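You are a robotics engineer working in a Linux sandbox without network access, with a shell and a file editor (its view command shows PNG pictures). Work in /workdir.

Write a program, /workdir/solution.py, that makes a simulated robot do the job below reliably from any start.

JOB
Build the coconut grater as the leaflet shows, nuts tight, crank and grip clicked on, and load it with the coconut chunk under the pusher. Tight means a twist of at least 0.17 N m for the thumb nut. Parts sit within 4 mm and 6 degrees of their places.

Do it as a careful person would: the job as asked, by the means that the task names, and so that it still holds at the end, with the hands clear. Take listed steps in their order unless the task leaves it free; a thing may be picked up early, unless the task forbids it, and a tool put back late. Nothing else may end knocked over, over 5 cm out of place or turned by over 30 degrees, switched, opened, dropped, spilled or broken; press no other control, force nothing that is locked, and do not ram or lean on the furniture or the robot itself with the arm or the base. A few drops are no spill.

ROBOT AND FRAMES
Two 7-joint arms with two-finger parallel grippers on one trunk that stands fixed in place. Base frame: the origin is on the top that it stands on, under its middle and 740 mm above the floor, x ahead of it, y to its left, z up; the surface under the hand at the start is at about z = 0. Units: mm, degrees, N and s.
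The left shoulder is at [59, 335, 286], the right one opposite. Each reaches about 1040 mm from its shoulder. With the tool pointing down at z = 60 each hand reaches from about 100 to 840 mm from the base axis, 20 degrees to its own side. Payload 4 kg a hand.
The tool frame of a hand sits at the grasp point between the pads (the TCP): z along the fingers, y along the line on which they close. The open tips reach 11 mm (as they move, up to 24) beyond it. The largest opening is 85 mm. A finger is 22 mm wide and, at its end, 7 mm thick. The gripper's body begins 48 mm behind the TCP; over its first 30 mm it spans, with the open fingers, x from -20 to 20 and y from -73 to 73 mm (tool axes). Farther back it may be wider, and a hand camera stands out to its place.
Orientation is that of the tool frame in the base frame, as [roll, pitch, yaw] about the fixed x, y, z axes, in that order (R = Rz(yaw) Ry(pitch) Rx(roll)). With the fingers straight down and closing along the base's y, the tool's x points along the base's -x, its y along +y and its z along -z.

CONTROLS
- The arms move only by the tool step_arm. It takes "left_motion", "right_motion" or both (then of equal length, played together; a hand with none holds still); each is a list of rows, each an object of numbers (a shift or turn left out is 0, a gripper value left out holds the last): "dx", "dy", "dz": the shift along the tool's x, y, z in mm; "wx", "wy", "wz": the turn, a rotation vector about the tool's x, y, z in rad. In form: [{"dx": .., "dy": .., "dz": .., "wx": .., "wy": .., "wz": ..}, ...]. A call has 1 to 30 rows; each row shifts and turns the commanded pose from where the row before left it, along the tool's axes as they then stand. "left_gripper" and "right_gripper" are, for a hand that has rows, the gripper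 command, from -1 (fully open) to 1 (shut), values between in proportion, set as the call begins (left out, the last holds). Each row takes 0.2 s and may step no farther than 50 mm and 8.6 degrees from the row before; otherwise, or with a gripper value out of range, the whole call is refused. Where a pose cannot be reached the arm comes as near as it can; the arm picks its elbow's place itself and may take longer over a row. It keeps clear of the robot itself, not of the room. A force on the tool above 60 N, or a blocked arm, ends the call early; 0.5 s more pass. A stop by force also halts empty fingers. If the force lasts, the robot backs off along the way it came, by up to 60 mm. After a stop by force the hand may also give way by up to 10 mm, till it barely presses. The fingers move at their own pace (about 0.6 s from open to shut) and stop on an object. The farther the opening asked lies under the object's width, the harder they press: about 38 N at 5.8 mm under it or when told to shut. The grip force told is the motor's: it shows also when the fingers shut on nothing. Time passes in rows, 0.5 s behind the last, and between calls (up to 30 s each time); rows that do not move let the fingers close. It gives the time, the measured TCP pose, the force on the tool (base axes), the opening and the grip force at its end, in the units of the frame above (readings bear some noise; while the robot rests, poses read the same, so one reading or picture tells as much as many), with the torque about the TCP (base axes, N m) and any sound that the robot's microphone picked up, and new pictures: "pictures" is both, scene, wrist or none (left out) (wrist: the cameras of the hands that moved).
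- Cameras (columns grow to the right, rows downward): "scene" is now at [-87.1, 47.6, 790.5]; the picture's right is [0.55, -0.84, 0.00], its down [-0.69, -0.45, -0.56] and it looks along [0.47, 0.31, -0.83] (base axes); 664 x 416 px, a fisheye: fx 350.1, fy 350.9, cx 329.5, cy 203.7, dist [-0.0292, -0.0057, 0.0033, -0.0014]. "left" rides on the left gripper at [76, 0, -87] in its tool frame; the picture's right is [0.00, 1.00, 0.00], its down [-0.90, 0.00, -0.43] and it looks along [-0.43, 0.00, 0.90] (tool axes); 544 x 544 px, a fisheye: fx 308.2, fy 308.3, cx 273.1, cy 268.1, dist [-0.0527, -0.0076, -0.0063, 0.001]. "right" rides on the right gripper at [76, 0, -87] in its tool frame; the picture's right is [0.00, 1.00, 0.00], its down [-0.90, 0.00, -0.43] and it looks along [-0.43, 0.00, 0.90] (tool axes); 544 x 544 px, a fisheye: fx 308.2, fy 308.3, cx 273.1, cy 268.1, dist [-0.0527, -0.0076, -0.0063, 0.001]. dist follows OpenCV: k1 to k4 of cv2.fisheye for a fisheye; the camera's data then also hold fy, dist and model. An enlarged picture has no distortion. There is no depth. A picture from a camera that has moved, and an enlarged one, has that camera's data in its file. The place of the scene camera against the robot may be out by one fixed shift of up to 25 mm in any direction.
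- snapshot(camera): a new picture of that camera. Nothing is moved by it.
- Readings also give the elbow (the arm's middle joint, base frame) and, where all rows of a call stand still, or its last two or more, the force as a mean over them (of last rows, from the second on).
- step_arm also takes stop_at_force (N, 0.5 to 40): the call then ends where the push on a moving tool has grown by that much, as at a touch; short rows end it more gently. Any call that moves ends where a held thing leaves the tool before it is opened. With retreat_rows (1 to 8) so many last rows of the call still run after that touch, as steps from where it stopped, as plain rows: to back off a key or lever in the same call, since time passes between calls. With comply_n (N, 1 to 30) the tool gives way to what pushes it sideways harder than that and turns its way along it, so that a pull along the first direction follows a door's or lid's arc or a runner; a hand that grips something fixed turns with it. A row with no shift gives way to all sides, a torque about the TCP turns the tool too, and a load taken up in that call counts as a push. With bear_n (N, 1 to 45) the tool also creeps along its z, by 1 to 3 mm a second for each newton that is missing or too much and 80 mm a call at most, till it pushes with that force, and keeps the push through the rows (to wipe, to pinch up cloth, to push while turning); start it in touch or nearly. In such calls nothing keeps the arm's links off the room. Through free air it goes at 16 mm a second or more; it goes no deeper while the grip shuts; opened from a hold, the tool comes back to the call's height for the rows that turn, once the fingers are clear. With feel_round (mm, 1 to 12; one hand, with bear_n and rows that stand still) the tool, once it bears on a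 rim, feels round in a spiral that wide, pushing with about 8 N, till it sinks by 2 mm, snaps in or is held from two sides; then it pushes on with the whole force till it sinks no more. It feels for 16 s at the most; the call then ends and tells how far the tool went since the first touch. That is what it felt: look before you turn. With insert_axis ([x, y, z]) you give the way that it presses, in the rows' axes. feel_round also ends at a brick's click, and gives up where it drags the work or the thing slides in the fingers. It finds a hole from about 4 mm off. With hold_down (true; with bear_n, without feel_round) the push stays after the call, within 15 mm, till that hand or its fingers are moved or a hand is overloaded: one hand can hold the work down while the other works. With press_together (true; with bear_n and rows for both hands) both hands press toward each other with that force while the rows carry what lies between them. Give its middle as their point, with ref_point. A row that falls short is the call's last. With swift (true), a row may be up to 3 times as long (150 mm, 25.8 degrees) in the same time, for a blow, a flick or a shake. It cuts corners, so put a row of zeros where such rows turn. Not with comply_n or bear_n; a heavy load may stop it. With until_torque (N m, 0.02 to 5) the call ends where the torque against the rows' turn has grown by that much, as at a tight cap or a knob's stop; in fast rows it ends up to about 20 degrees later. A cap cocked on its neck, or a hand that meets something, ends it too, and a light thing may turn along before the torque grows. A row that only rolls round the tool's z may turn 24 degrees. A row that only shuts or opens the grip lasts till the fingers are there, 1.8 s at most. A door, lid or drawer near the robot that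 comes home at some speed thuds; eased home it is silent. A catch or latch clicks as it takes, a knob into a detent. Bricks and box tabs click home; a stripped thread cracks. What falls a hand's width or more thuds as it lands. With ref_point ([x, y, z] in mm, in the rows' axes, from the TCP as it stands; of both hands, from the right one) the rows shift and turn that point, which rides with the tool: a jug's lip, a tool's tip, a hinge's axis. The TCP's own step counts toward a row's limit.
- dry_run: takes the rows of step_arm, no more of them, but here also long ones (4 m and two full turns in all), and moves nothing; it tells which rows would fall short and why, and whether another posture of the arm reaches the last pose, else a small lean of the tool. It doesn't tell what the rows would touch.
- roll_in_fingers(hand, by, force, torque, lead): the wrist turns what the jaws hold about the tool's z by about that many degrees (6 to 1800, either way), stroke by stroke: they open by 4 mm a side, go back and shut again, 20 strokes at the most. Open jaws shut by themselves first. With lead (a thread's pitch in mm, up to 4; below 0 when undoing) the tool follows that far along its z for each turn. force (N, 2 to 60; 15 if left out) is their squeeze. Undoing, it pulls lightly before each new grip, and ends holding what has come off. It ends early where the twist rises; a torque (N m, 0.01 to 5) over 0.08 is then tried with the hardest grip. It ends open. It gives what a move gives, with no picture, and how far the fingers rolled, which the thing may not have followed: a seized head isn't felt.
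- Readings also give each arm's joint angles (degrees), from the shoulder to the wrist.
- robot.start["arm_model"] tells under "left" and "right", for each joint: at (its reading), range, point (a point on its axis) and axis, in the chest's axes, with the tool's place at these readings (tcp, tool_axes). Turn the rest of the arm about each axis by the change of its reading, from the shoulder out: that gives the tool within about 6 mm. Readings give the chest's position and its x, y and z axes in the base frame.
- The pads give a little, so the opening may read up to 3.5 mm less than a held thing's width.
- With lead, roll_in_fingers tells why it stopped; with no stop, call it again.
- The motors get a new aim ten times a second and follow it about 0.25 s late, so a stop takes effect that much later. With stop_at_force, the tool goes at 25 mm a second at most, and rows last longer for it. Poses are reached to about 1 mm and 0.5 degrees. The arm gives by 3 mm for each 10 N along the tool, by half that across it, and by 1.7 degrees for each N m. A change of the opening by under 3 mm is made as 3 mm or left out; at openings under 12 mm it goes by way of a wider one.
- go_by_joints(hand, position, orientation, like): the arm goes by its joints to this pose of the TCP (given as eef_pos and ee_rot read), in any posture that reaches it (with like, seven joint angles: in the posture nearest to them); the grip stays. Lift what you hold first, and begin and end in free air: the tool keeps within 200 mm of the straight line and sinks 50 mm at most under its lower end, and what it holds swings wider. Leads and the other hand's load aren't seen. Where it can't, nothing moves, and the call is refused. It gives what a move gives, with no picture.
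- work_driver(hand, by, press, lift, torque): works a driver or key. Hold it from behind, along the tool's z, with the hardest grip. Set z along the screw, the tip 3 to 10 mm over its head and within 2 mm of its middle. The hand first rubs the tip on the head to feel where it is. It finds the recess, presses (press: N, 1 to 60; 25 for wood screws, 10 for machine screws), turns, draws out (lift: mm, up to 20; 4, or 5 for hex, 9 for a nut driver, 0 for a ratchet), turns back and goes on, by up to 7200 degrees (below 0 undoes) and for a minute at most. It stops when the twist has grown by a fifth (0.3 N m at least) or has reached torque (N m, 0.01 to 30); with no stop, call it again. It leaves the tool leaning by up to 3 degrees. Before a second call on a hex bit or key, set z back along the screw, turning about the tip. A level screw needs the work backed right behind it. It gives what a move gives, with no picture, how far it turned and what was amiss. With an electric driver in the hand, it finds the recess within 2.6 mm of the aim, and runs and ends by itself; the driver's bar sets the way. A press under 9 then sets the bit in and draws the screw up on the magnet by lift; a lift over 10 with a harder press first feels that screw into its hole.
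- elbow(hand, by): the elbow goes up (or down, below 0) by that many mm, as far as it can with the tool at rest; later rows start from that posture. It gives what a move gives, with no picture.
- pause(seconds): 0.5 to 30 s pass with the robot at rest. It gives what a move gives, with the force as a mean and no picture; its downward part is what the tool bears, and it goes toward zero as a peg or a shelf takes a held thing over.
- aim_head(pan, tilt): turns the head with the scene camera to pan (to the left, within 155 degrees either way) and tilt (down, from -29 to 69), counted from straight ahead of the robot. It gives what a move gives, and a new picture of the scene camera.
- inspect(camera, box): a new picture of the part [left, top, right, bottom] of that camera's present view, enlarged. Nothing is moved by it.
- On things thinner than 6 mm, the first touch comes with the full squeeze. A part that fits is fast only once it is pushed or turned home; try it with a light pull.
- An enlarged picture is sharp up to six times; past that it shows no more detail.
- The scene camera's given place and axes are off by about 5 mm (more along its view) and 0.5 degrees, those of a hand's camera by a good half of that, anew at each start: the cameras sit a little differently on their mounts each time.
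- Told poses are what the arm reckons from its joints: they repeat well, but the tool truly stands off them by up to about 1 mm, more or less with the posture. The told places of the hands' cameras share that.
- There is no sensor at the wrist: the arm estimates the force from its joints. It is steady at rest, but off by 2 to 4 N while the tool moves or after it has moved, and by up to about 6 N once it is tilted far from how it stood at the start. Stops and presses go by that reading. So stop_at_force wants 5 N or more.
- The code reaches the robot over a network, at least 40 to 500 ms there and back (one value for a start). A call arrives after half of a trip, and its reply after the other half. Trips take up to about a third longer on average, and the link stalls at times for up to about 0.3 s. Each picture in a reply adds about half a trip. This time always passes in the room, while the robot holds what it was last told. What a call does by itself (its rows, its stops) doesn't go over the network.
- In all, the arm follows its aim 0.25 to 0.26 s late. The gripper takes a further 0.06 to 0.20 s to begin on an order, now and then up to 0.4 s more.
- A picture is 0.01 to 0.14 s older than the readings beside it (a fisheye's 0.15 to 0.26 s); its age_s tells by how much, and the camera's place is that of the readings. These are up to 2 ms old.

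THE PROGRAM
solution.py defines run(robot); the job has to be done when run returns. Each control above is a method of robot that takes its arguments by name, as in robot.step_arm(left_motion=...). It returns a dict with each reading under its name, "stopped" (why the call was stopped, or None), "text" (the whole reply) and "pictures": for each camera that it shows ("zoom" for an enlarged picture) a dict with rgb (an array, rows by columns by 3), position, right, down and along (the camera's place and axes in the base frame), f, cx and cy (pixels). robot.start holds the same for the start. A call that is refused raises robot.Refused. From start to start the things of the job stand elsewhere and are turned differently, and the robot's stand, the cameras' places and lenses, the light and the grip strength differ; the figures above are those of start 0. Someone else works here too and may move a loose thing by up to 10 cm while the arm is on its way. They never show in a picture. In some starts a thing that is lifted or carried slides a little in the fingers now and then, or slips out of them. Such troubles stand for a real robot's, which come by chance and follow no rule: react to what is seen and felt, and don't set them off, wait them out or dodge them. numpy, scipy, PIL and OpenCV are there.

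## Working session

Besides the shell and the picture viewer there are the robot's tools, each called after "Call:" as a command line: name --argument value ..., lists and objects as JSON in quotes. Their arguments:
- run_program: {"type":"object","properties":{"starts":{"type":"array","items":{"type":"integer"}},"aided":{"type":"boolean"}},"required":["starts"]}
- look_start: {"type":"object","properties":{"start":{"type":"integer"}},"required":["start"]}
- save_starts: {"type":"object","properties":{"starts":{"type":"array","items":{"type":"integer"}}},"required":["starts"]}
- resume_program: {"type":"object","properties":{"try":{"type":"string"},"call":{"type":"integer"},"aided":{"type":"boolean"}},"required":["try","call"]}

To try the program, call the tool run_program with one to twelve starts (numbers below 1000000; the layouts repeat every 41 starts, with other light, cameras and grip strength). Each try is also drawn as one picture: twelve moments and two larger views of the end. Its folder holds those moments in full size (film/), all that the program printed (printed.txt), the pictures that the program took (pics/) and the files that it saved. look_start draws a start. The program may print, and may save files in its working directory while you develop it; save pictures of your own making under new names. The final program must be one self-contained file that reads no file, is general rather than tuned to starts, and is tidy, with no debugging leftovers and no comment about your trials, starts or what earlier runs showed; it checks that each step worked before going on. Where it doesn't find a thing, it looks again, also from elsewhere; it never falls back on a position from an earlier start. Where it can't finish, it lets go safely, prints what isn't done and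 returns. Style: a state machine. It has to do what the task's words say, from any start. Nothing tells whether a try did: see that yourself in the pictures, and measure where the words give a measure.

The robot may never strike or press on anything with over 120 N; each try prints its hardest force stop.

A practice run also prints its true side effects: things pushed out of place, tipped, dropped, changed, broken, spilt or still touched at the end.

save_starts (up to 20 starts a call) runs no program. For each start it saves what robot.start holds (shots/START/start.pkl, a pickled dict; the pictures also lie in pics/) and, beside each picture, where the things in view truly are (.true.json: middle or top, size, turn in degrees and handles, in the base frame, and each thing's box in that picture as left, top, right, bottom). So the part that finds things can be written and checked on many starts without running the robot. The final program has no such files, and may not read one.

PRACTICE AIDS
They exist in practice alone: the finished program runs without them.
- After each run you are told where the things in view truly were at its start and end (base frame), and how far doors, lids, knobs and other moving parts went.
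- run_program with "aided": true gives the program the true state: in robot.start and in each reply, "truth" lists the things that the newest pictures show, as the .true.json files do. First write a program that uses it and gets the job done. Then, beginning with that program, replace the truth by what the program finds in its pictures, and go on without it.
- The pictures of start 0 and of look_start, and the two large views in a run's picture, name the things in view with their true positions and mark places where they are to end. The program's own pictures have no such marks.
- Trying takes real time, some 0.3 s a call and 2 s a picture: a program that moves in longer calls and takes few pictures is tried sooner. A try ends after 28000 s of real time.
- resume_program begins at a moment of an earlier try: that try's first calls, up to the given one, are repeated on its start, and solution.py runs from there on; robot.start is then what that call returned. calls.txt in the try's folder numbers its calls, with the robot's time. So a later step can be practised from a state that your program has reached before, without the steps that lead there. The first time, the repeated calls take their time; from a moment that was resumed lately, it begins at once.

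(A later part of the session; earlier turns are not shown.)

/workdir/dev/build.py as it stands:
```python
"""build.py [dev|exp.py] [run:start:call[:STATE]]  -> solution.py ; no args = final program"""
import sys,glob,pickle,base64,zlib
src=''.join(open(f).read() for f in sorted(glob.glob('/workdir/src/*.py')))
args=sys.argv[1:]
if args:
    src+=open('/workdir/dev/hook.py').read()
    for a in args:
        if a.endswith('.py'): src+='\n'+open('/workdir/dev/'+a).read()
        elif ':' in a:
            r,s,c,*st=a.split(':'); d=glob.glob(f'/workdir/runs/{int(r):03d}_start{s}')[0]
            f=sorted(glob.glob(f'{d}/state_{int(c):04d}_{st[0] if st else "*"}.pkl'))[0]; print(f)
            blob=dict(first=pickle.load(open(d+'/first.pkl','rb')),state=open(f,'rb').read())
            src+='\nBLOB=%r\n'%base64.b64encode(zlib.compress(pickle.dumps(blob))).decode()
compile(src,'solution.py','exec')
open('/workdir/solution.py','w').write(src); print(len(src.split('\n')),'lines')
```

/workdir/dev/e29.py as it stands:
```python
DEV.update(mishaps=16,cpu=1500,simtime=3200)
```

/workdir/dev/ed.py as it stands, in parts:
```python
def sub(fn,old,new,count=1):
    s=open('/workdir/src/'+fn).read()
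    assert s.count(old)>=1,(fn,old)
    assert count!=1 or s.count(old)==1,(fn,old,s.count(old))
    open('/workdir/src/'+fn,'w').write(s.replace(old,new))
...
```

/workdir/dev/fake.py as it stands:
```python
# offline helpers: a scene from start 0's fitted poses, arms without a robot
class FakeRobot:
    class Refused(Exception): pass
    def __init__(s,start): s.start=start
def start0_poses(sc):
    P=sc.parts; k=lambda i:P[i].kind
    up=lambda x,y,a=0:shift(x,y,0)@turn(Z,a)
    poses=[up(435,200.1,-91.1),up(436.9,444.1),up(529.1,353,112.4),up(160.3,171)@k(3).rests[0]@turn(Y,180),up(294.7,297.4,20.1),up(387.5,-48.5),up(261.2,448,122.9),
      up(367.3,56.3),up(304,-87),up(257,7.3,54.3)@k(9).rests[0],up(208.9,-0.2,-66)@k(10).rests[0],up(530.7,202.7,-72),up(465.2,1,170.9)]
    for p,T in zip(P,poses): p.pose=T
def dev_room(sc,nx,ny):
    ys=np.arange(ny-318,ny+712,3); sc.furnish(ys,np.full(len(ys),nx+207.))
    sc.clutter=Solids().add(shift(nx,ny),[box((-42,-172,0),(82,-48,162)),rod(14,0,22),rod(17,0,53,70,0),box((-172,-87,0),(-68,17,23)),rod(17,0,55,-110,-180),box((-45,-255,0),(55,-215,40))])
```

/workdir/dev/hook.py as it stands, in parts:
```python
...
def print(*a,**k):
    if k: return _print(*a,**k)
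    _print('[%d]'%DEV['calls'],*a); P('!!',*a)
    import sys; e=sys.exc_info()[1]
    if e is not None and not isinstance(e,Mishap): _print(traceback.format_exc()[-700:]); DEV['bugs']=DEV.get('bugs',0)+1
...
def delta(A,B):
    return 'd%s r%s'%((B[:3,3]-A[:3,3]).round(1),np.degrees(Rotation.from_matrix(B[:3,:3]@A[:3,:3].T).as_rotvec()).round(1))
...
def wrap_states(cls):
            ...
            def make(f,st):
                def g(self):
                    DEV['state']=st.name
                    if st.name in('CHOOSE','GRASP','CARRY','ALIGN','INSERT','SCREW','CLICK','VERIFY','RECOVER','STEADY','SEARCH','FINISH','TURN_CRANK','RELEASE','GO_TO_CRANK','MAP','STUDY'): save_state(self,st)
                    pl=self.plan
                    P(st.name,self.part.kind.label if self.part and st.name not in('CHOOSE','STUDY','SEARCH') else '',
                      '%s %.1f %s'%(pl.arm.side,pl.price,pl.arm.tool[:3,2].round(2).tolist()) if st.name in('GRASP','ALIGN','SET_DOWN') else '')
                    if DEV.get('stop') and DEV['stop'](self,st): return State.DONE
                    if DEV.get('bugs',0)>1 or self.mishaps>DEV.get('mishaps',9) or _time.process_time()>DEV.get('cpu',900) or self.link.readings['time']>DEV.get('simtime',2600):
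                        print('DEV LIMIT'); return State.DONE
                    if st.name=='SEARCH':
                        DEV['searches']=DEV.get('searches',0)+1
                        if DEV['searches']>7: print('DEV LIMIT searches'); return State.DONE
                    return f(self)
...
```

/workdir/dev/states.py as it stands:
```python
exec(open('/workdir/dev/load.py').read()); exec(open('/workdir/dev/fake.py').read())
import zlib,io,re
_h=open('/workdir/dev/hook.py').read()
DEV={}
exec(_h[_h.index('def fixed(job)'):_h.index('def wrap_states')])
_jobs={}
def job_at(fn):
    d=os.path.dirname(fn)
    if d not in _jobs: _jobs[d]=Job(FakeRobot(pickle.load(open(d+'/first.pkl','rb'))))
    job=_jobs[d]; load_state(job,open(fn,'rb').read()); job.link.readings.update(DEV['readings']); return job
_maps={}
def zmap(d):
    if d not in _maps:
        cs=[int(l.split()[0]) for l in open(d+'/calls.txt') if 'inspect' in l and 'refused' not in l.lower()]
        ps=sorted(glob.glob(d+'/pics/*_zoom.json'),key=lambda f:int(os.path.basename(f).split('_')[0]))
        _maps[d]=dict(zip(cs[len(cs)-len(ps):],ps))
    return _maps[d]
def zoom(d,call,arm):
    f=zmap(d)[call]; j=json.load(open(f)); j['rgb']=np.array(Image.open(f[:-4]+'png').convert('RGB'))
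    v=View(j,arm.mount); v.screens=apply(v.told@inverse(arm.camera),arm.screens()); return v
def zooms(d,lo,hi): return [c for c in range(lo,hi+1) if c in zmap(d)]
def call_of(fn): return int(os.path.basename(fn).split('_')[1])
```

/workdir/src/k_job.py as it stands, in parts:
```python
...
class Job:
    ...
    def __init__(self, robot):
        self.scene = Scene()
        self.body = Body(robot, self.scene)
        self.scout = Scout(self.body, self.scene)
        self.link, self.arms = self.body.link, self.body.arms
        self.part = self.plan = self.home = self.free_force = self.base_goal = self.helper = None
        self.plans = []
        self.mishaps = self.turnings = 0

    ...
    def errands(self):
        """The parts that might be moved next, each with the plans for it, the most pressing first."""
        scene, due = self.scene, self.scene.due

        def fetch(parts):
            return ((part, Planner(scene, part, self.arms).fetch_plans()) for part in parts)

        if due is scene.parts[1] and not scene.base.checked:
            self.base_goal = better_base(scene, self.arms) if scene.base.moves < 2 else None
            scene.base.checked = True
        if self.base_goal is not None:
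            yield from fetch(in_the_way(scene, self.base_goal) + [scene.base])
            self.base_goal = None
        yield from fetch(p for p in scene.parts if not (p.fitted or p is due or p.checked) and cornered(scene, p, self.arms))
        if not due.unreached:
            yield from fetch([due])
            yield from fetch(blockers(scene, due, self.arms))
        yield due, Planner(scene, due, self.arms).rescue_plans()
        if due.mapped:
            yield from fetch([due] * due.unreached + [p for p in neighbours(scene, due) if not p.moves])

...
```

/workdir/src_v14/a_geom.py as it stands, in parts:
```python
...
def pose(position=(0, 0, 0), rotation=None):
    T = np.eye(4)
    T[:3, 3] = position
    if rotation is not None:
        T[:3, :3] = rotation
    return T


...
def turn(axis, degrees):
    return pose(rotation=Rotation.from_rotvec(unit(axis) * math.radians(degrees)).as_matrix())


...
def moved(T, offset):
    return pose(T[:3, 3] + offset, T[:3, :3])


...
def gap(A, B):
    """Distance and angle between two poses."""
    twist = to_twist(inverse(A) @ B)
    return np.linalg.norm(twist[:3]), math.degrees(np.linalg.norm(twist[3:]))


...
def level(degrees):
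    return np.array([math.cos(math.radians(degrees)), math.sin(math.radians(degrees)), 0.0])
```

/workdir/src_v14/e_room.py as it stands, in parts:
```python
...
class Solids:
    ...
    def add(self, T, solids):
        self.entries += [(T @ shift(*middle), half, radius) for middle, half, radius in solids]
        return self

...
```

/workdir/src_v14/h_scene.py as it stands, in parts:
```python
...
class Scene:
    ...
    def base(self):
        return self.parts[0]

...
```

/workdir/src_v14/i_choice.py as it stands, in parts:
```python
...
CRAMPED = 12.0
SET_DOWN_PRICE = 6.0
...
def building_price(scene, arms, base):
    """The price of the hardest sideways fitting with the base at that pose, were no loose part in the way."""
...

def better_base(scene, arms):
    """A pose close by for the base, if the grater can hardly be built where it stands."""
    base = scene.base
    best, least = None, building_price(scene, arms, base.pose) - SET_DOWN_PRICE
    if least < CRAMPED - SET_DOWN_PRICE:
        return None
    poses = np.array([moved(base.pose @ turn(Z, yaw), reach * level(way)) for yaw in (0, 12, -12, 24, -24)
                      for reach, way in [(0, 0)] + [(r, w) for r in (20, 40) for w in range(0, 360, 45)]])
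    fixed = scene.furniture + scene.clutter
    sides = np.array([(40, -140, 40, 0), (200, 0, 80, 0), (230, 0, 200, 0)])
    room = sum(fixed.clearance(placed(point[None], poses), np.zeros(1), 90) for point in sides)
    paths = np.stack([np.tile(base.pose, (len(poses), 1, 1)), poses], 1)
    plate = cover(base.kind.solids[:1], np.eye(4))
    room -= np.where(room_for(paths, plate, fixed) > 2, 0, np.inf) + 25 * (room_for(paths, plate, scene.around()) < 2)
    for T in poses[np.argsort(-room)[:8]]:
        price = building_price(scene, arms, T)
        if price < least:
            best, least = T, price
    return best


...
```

Call:
run_program --starts '[30,71]' --aided true

```text
start 30: the program ran to its end; ended at 446 s after 212 calls; force stops 0; side effects: none; picture: runs/055_start30/film.png
truly, at the start (base frame, mm): green grater base middle [486.0, 153.0, 23.0], turned 91.0 degrees; white catch bowl middle [430.0, 424.0, 21.0], turned 7.0 degrees; square post middle [372.0, 180.0, 51.0], turned -80.0 degrees; lock pin middle [167.0, 200.0, 9.0], turned -68.0 degrees; drum cradle middle [374.0, 304.0, 35.0], turned 94.0 degrees; grater drum middle [320.0, 81.0, 46.0], turned 75.0 degrees; feed hood middle [279.0, 449.0, 39.0], turned 115.0 degrees; coconut chunk middle [129.0, 129.0, 12.0], turned -67.0 degrees; wooden pusher middle [132.0, -71.0, 35.0], turned -86.0 degrees; thumb nut middle [236.0, 315.0, 12.0], turned 72.0 degrees; thumb nut middle [326.0, 239.0, 12.0], turned -111.0 degrees; grater crank middle [384.0, -38.0, 11.0], turned 173.0 degrees; crank grip middle [287.0, 176.0, 11.0], turned 1.0 degrees; coconut grater leaflet middle [673.0, 247.0, 133.0], turned -88.0 degrees; rusty cone middle [450.0, -170.0, 26.0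], turned -90.0 degrees; brass top nut middle [380.0, -170.0, 11.0], turned -90.0 degrees
truly, at the end (base frame, mm): green grater base middle [458.0, 148.0, 23.0], turned 112.0 degrees; white catch bowl middle [470.0, 118.0, 37.0], turned 29.0 degrees; square post middle [442.0, 185.0, 67.0], turned -68.0 degrees; lock pin middle [451.0, 189.0, 32.0], turned 112.0 degrees; drum cradle middle [374.0, 304.0, 35.0], turned 94.0 degrees; grater drum middle [320.0, 81.0, 46.0], turned 75.0 degrees; feed hood middle [279.0, 449.0, 39.0], turned 115.0 degrees; coconut chunk middle [129.0, 129.0, 12.0], turned -67.0 degrees; wooden pusher middle [132.0, -71.0, 35.0], turned -86.0 degrees; thumb nut middle [236.0, 315.0, 12.0], turned 72.0 degrees; thumb nut middle [326.0, 239.0, 12.0], turned -111.0 degrees; grater crank middle [384.0, -38.0, 11.0], turned 173.0 degrees; crank grip middle [287.0, 176.0, 11.0], turned 1.0 degrees; coconut grater leaflet middle [673.0, 247.0, 133.0], turned -88.0 degrees; rusty cone middle [450.0, -170.0, 26.0], turned -90.0 degrees; brass top nut middle [380.0, -170.0, 11.0], turned -90.0 degrees
[211] Not done: drum cradle, grater drum, feed hood, thumb nut, thumb nut, crank, crank grip, coconut chunk, pusher
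drops 0

start 71: the program ran to its end; ended at 467 s after 215 calls; force stops 0; side effects: none; picture: runs/055_start71/film.png
truly, at the start (base frame, mm): green grater base middle [486.0, 153.0, 23.0], turned 91.0 degrees; white catch bowl middle [430.0, 424.0, 21.0], turned 7.0 degrees; square post middle [372.0, 180.0, 51.0], turned -80.0 degrees; lock pin middle [167.0, 200.0, 9.0], turned -68.0 degrees; drum cradle middle [374.0, 304.0, 35.0], turned 94.0 degrees; grater drum middle [320.0, 81.0, 46.0], turned 75.0 degrees; feed hood middle [279.0, 449.0, 39.0], turned 115.0 degrees; coconut chunk middle [129.0, 129.0, 12.0], turned -67.0 degrees; wooden pusher middle [132.0, -71.0, 35.0], turned -86.0 degrees; thumb nut middle [236.0, 315.0, 12.0], turned 72.0 degrees; thumb nut middle [326.0, 239.0, 12.0], turned -111.0 degrees; grater crank middle [384.0, -38.0, 11.0], turned 173.0 degrees; crank grip middle [287.0, 176.0, 11.0], turned 1.0 degrees; rusty cone middle [450.0, -170.0, 26.0], turned -90.0 degrees; brass top nut middle [380.0, -170.0, 11.0], turned -90.0 degrees; coconut grater leaflet middle [673.0, 247.0, 133.0], turned -88.0 degrees
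truly, at the end (base frame, mm): green grater base middle [457.0, 151.0, 23.0], turned 112.0 degrees; white catch bowl middle [468.0, 122.0, 37.0], turned 29.0 degrees; square post middle [442.0, 187.0, 67.0], turned -68.0 degrees; lock pin middle [450.0, 191.0, 32.0], turned 112.0 degrees; drum cradle middle [374.0, 304.0, 35.0], turned 94.0 degrees; grater drum middle [320.0, 81.0, 46.0], turned 75.0 degrees; feed hood middle [279.0, 449.0, 39.0], turned 115.0 degrees; coconut chunk middle [129.0, 129.0, 12.0], turned -67.0 degrees; wooden pusher middle [132.0, -71.0, 35.0], turned -86.0 degrees; thumb nut middle [236.0, 315.0, 12.0], turned 72.0 degrees; thumb nut middle [326.0, 239.0, 12.0], turned -111.0 degrees; grater crank middle [384.0, -38.0, 11.0], turned 173.0 degrees; crank grip middle [287.0, 176.0, 11.0], turned 1.0 degrees; coconut grater leaflet middle [673.0, 247.0, 133.0], turned -88.0 degrees; rusty cone middle [450.0, -170.0, 26.0], turned -90.0 degrees; brass top nut middle [380.0, -170.0, 11.0], turned -90.0 degrees
[214] Not done: drum cradle, grater drum, feed hood, thumb nut, thumb nut, crank, crank grip, coconut chunk, pusher
drops 0
```

```bash
cd /workdir; export OMP_NUM_THREADS=1; grep -v "locate\|step\| go \|lag" runs/055_start30/log.txt | sed -n 1,70p | cut -c1-130; grep -n "'base'" -B1 -A14 src/c_parts.py | cut -c1-200; sed -n 146,240p src/h_scene.py
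```

```text
[0 0s] START  
[11 18s] SURVEY  
[15 27s]   blob [281. 455.] 948 hood 1.20 err[ 0.6  0.9 -0.2] y115.0 t0 #3
[16 27s]   blob [289. 173.] 195 grip 1.17 err[0.1 0.3 0.4] y1.0 t88 #4
[17 27s]   blob [157. 194.] 182 pin 0.99 err[ 1.1  1.7 -0.2] y-68.0 t0 #5
[18 27s]   blob [329. 236.] 136 nut 0.61 err[-0.2  1.2 -0.2] y-111.0 t0 #6
[19 27s]   blob [237. 313.] 119 nut 0.93 err[ 0.   1.4 -0.2] y72.0 t0 #7
[20 27s]   blob [273. 496.] 57 pusher 0.39 err[143.1 551.3  -0.5] y-86.0 t0 #8
[24 44s]   blob [489. 149.] 3068 base 1.24 err[ 1.1 -0.6 -0.4] y91.0 t0 #9
[25 44s]   blob [365. 297.] 1255 cradle 1.09 err[ 0.4 -0.  -0. ] y94.0 t0 #10
[26 44s]   blob [429. 431.] 979 bowl 0.94 err[0.4 0.6 1. ] y7.0 t0 #11
[27 44s]   blob [322. 236.] 125 nut 1.02 err[ 0.3  0.4 -0.2] y-111.0 t0 #12
[28 44s]   blob [391. 343.] 59 chunk 0.43 err[234.  202.4  -0.2] y-67.0 t0 #13
[29 44s]   blob [436. 326.] 39 chunk 0.62 err[302.8 190.7  -0.2] y-67.0 t0 #14
[32 77s]   blob [311.  75.] 441 drum 1.04 err[ 0.3 -0.6  0.4] y75.0 t0 #15
[33 77s]   blob [382. -53.] 304 crank 1.13 err[ 0.2 -1.8 -1.1] y173.0 t88 #16
[34 77s]   blob [363. 185.] 256 post 1.12 err[-0.3 -0.2 -0.5] y-80.0 t0 #17
[38 92s]   blob [130. -78.] 206 pusher 0.99 err[-0.6  0.5 -0.4] y-86.0 t0 #18
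[39 92s]   blob [138. 122.] 14 chunk 1.06 err[-1.   0.6 -0.3] y-67.0 t0 #19
[42 99s]   blob [ 263. -212.] 1441 crank 0.58 err[-161.  -168.6   -1. ] y173.0 t88 #20
[43 99s]   blob [ 382. -173.] 113 nut 0.69 err[  47.7 -407.9   -0.1] y-111.0 t0 #21
[46 108s]   blob [ 395. -309.] 2440 crank 0.52 err[   0.8 -201.4   -1. ] y173.0 t88 #22
[47 108s]   blob [ 251. -212.] 1448 crank 0.49 err[ -85.9 -163.3   -1. ] y173.0 t88 #23
[48 108s]   blob [ 450. -172.] 121 chunk 0.52 err[ 321.2 -302.1   -0.2] y-67.0 t0 #24
[49 108s]   blob [ 379. -173.] 103 nut 0.73 err[  55.5 -407.6   -0.2] y-111.0 t0 #25
[54 132s]   blob [ 401. -282.] 2166 crank 0.49 err[   3.3 -285.7   -1. ] y173.0 t88 #26
[55 132s]   blob [ 255. -200.] 1465 crank 0.62 err[-157.8 -166.6   -1.1] y173.0 t88 #27
[56 132s]   blob [ 385. -406.] 277 grip 0.60 err[  85.8 -596.2    0.5] y1.0 t88 #28
[57 132s]   blob [ 264. -350.] 170 pin 0.47 err[ 100.2 -575.    -0.2] y-68.0 t0 #29
[58 132s]   blob [ 453. -164.] 170 chunk 0.50 err[ 323.8 -303.5   -0.2] y-67.0 t0 #30
[59 132s]   blob [ 382. -166.] 113 nut 0.66 err[  55.7 -412.7   -0.2] y-111.0 t0 #31
[63 163s]   blob [ 415. -281.] 2311 crank 0.73 err[ -27.6 -255.1   -1. ] y173.0 t88 #32
[64 163s]   blob [ 265. -202.] 1415 crank 0.62 err[-124.8 -132.9   -1. ] y173.0 t88 #33
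[65 163s]   blob [ 393. -408.] 343 grip 0.51 err[ 106.9 -596.7    0.4] y1.0 t88 #34
[66 163s]   blob [ 274. -352.] 141 chunk 0.43 err[ 142.1 -482.5   -0.2] y-67.0 t0 #35
[66 163s] CHOOSE  
[66 163s] STUDY  
[69 193s]   merit 1.15
[69 193s]   merit 1.11
[69 193s]   preference 33
[69 193s] CHOOSE  
[69 193s] STUDY  
[72 202s]   merit 1.31
[72 202s] CHOOSE  
[72 202s] STUDY  
[74 204s]   merit 1.19
[74 204s]   merit 0.95
[74 204s]   preference 206
[74 204s] CHOOSE  
[74 204s] STUDY  
[76 209s]   merit 1.22
[76 209s]   merit 1.33
[76 209s]   preference -114
[76 209s] CHOOSE  
[76 209s] APPROACH post 
[78 224s] GRASP post right 6.8 [-0.0, -0.0, -1.0]
[84 232s] LIFT post 
[86 236s] CARRY post 
[88 242s] SET_DOWN post right 6.5 [-0.0, -0.01, -1.0]
[96 252s] CHOOSE  
[96 252s] APPROACH base 
[97 255s] GRASP base right 0.7 [0.0, 0.0, -1.0]
[103 262s] SHIFT_BASE base 
[109 273s] CHOOSE  
[109 273s] STUDY  
[112 279s]   merit 1.27
[112 279s] CHOOSE  
[112 279s] APPROACH catch bowl 
[116 298s] GRASP catch bowl left 1.7 [-0.17, 0.0, -0.99]
[122 306s] LIFT catch bowl 
186-    return {
187:        'base': Kind(
188:            'base', [('green', 0)], 0.7,
189-            Shape([replace(block((-95, -60, 0), (95, 60, 16), 3.8), lines=[]), tube(14.6, 21.5, 16, 46, 4).placed(shift(40)),
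190-                   tube(29.1, 31.8, 16, 20, 32).placed(shift(-33)),
191-                   *(mark((40, s * 21.5, 32), s * Y, 3.5) for s in both)]),
192-            [box((-95, -60, 0), (95, 60, 16)), box((18.5, -21.5, 16), (61.5, 21.5, 46)), rod(32, 16, 20, -33)],
193-            about_z(1), grasps((40, 0, 46), -Z, X, 43, 26, (0, 15, -15)), [-Z]),
194-        'bowl': Kind(
195-            'catch bowl', [('white', 0)], 0.6,
196-            Shape([lathe([(0, 0), (26.4, 0), (26.4, 5), (33, 10), (39, 20), (43.1, 42.7), (40, 42.7),
197-                          (36, 20.5), (30.5, 11.5), (22.4, 4.8), (0, 4.8)], 40)]),
198-            [rod(27, 0, 8), rod(39, 8, 22), rod(43.3, 22, 42.5)], about_z(12),
199-            grasps((39.6, 0, 34.5), turn(Y, 10)[:3, :3] @ -Z, turn(Y, 10)[:3, :3] @ X, 4, 8, leans[:5], spare=18)
200-            + grasps((0, 0, 0), Z, X, 53, 4.5, spare=16, fitting=False) + grasps((0, 0, 0), Z, X, 53, 9.2, (45,), 16, fitting=False),
201-            [-Z, Z, (0.84, 0, -0.55)], turned=True),
202-        'post': Kind(

    def furnish(self, ys, fronts):
        """Sets up the walls beside the table, the leaflets that lean at its back, the stand, and a bar to winding round it.

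        From the shoulders up, the walls leave at least the room that the resting arms take.
        """
        left, right = ys[-1] + 8, ys[0] + 5
        self.furniture = Solids().add(np.eye(4), [
            box((-900, left, -100), (1100, 900, 240)), box((-900, max(left, RESTING_SPAN), 240), (1100, 900, 1600)),
            box((-900, -900, -100), (1100, right, 240)), box((-900, -900, 240), (1100, min(right, -RESTING_SPAN), 1600)),
            box((fronts.max() + 190, -900, -100), (1200, 900, 1600)), box((-900, -30, 0), (0, 30, 900))]) + STAND
        for span in np.array_split(np.arange(len(ys)), min(len(ys), 6)):
            self.furniture.add(shift(fronts[span].min() + 3) @ turn(Y, 26.6),
                               [box((0, ys[span[0]] - 15, -20), (120, ys[span[-1]] + 15, 300))])
        x, y = GRID[..., 0], GRID[..., 1]
        self.area = (y > right + 20) & (y < left - 16) & (x < np.interp(y, ys, fronts) - 8) & (x > -20)
        depths = 30 + (np.median(fronts) - 30) * np.array([0.25, 0.75])
        self.lookouts = [np.array([x, y, 20]) for k, y in enumerate(np.linspace(left - 155, right + 150, 4))
                         for x in np.roll(depths, k)]

    def sort_clutter(self, focus=None):
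        """Takes the parts that lie where they were surveyed off the map of heights; the rest of it is clutter.

        The clutter round a focus is boxed in tightly.
        """
        cells = GRID[::3, ::3]
        probes = cells.reshape(-1, 1, 3) + np.array([8, 30, 55])[:, None] * Z
        near = self.solids(lambda part: part.known and part.trace is None).clearance(probes, np.zeros(3)) < 22
        self.heights[near.reshape(self.heights.shape)] = 0
        labels = cv2.connectedComponents((self.heights > 0).astype(np.uint8))[1]
        tight = np.isin(labels, [] if focus is None else labels[np.linalg.norm(cells - focus, axis=2) < 130])
        self.clutter = Solids().add(np.eye(4), boxes_round(self.heights * ~tight) + tiles_round(self.heights * tight))
        for decoy in self.decoys:
            self.clutter.add(decoy.pose, decoy.kind.solids)

    def solids(self, chosen):
        solids = Solids()
        for part in self.parts:
            if part.pose is not None and part.held is None and chosen(part):
                solids.add(part.pose, part.kind.solids)
        return solids

    def around(self, but=None):
        """All that stands round the grater."""
        return self.furniture + self.clutter + self.solids(lambda p: not p.fitted and p is not but)

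    def built(self, but=None):
        return self.solids(lambda p: p.fitted and but not in p.lineage)

    def workspace(self):
        """The room that the grater will take, with that for sliding in the pin, the crank and its grip."""
        return Solids().add(self.base.pose, [box((-95, -60, 0), (95, 60, 60)), box((-5, -150, 0), (85, 70, 280)),
                                             box((85, -45, 0), (230, 45, 280))])

    def group(self, part):
        """The part and all that is fitted on it."""
        return [p for p in self.parts if p is part or (p.fitted and part in p.lineage)]

    def appearance(self, part):
        """The part's kind, in the shape that it has with all that is fitted on it."""
        group = self.group(part)
        if len(group) == 1:
            return part.kind
        pieces = [piece.placed(inverse(part.pose) @ p.pose) for p in group for piece in p.kind.shape.pieces]
        return replace(part.kind, shape=Shape(pieces))

    def move(self, part, T):
        if part.pose is not None:
            for p in self.group(part)[1:]:
                p.pose = T @ inverse(part.pose) @ p.pose
        part.pose = T

    def ahead(self, part):
        """A copy of the scene as it will be when that part is due."""
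        scene = copy.copy(self)
        scene.parts = [copy.copy(p) for p in self.parts]
        for k, p in enumerate(scene.parts[1:], 1):
            p.host = scene.parts[self.parts.index(p.host)]
            if k < self.parts.index(part) and not p.fitted:
                p.pose, p.fitted, p.held = p.target, True, None
        return scene

    def screened(self, view, *shown, about=None):
        """The view, knowing that parts near the ones shown, or about a point, may hide them."""
        about = shown[0].middle if about is None else about
        near = [p for p in self.parts if p.known and p not in shown and np.linalg.norm(p.middle - about) < 260]
        twin = copy.copy(view)
        twin.screens = np.concatenate([view.screens] + [apply(p.pose, p.kind.shape.triangles) for p in near])
        return twin
```

```bash
cd /workdir; export OMP_NUM_THREADS=1; sed -i '/job.scene.furniture.entries=job.scene.furniture.entries\[:3\]/d' dev/hook.py; cat > dev/t74.py <<'EOF'
exec(open('/workdir/dev/states.py').read())
np.set_printoptions(precision=1,suppress=True,linewidth=200)
rng=np.random.default_rng(1)
for k in range(9):
    job=job_at('runs/055_start30/state_0076_CHOOSE.pkl'); sc=job.scene
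    d=[0,-8,-6,-4,-2,2,4,6,9][k]
    sc.base.pose=moved(sc.base.pose@turn(Z,rng.normal()*0.7),(d,rng.normal()*2,0))
    t=time.time(); p=building_price(sc,job.arms,sc.base.pose); T=better_base(sc,job.arms)
    print(d,'price %.1f'%p, None if T is None else (delta(sc.base.pose,T) if 0 else ((T-sc.base.pose)[:2,3],round(gap(T,sc.base.pose)[1]),round(building_price(sc,job.arms,T),1))), '%.0fs'%(time.time()-t),flush=True)
print([ (e[0][:3,3].round(), e[1]) for e in sc.furniture.entries[-6:]])
EOF
python3 dev/t74.py
```

```text
0 price inf (array([-40.,   0.]), 24, np.float64(1.0)) 9s
-8 price 8.2 None 2s
-6 price 9.0 None 2s
-4 price 11.2 None 2s
-2 price 13.3 (array([-28.3,  28.3]), 24, np.float64(1.0)) 9s
2 price inf (array([-40.,   0.]), 24, np.float64(1.0)) 9s
4 price inf (array([-40.,   0.]), 24, np.float64(1.0)) 10s
6 price inf (array([-40.,   0.]), 24, np.float64(1.0)) 10s
9 price inf (array([-40.,   0.]), 24, np.float64(1.0)) 9s
[(array([ 707., -404.,   98.]), array([ 60. , 100.5, 160. ])), (array([ 707., -230.,   98.]), array([ 60. , 100.5, 160. ])), (array([707., -56.,  98.]), array([ 60. , 100.5, 160. ])), (array([701., 117.,  98.]), array([ 60.,  99., 160.])), (array([695., 288.,  98.]), array([ 60.,  99., 160.])), (array([695., 459.,  98.]), array([ 60.,  99., 160.]))]
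```

```bash
cd /workdir; export OMP_NUM_THREADS=1; cat > /tmp/p3.py <<'EOF'
exec(open('/workdir/dev/ed.py').read())
sub('i_choice.py','''def better_base(scene, arms):
    """A pose close by for the base, if the grater can hardly be built where it stands."""
    base = scene.base
    best, least = None, building_price(scene, arms, base.pose) - SET_DOWN_PRICE
    if least < CRAMPED - SET_DOWN_PRICE:
        return None
    poses = np.array([moved(base.pose @ turn(Z, yaw), reach * level(way)) for yaw in (0, 12, -12, 24, -24)
''','''def better_base(scene, arms, origin):
    """A pose close to its origin for the base, if the grater could hardly be built were it only a little off where it stands."""
    base = scene.base
    best, least = None, max(building_price(scene, arms, moved(base.pose, 6 * way)) for way in (X, -Y)) - SET_DOWN_PRICE
    if least < CRAMPED - SET_DOWN_PRICE:
        return None
    poses = np.array([moved(origin @ turn(Z, yaw), reach * level(way)) for yaw in (0, 12, -12, 24, -24)
''')
sub('k_job.py','''            self.base_goal = better_base(scene, self.arms) if scene.base.moves < 2 else None
''','''            self.base_origin = self.base_origin if scene.base.moves else scene.base.pose
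            self.base_goal = better_base(scene, self.arms, self.base_origin) if scene.base.moves < 2 else None
''')
sub('k_job.py','''self.base_goal = self.helper = None''','''self.base_origin = self.base_goal = self.helper = None''')
EOF
python3 /tmp/p3.py; cat > dev/t75.py <<'EOF'
exec(open('/workdir/dev/states.py').read())
np.set_printoptions(precision=1,suppress=True,linewidth=200)
seen=set(); half=int(sys.argv[1])
for d in sorted(glob.glob('/workdir/runs/05[25]_start*')+glob.glob('/workdir/runs/04[589]_start*'),reverse=True):
    L=int(d.split('start')[1])%41
    if L in seen or L%2!=half: continue
    g=sorted(glob.glob(d+'/state_*_GRASP.pkl'))
    if not g: continue
    try: job=job_at(g[0])
    except Exception as e: print(d,e); continue
    seen.add(L); sc=job.scene
    ps=[building_price(sc,job.arms,moved(sc.base.pose,w)) for w in (0*X,6*X,-6*Y)]
    T=better_base(sc,job.arms,sc.base.pose)
    print(L,np.array(ps), None if T is None else ((T-sc.base.pose)[:2,3],round(gap(T,sc.base.pose)[1]),round(float(building_price(sc,job.arms,T)),1)),flush=True)
EOF
(python3 dev/t75.py 0 > /tmp/o0 2>&1 &  python3 dev/t75.py 1 > /tmp/o1 2>&1; wait); cat /tmp/o0 /tmp/o1 | sort -n
```

```text
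0 [0.5 0.4 0.5] None
1 [1.8 2.  1.6] None
2 [0.6 0.6 0.6] None
3 [0.5 0.4 0.5] None
4 [0.5 0.5 0.5] None
5 [0.5 0.5 0.5] None
6 [0.6 0.6 0.6] None
7 [0.7 0.7 0.7] None
8 [0.5 0.4 0.5] None
9 [inf inf inf] (array([-28.3,  28.3]), 24, 1.3)
10 [0.5 0.5 0.5] None
11 [1.3 1.1 1.2] None
12 [0.4 0.4 0.4] None
13 [0.4 0.4 0.4] None
14 [inf inf inf] (array([-40.,   0.]), 24, 0.6)
15 [0.5 0.5 0.5] None
16 [0.6 0.6 0.5] None
17 [0.5 0.5 0.5] None
18 [0.5 0.5 0.5] None
19 [1.7 2.1 1.7] None
20 [0.6 0.5 0.6] None
21 [0.5 0.5 0.5] None
22 [0.5 0.5 0.5] None
23 [0.4 0.4 0.4] None
24 [0.6 0.6 0.6] None
25 [inf inf inf] (array([-28.3, -28.3]), 24, 1.0)
26 [0.5 0.5 0.5] None
27 [1.2 0.9 1. ] None
28 [0.5 0.5 0.5] None
30 [inf inf inf] (array([-40.,   0.]), 24, 1.0)
```

```bash
cd /workdir; sed -i "s/DEV\['searches'\]>7/DEV['searches']>14/" dev/hook.py; echo "DEV.update(mishaps=20,cpu=2000,simtime=3600)" > dev/e29.py; cp -r src src_v15; python3 dev/build.py dev e29.py
```

```text
3264 lines
```

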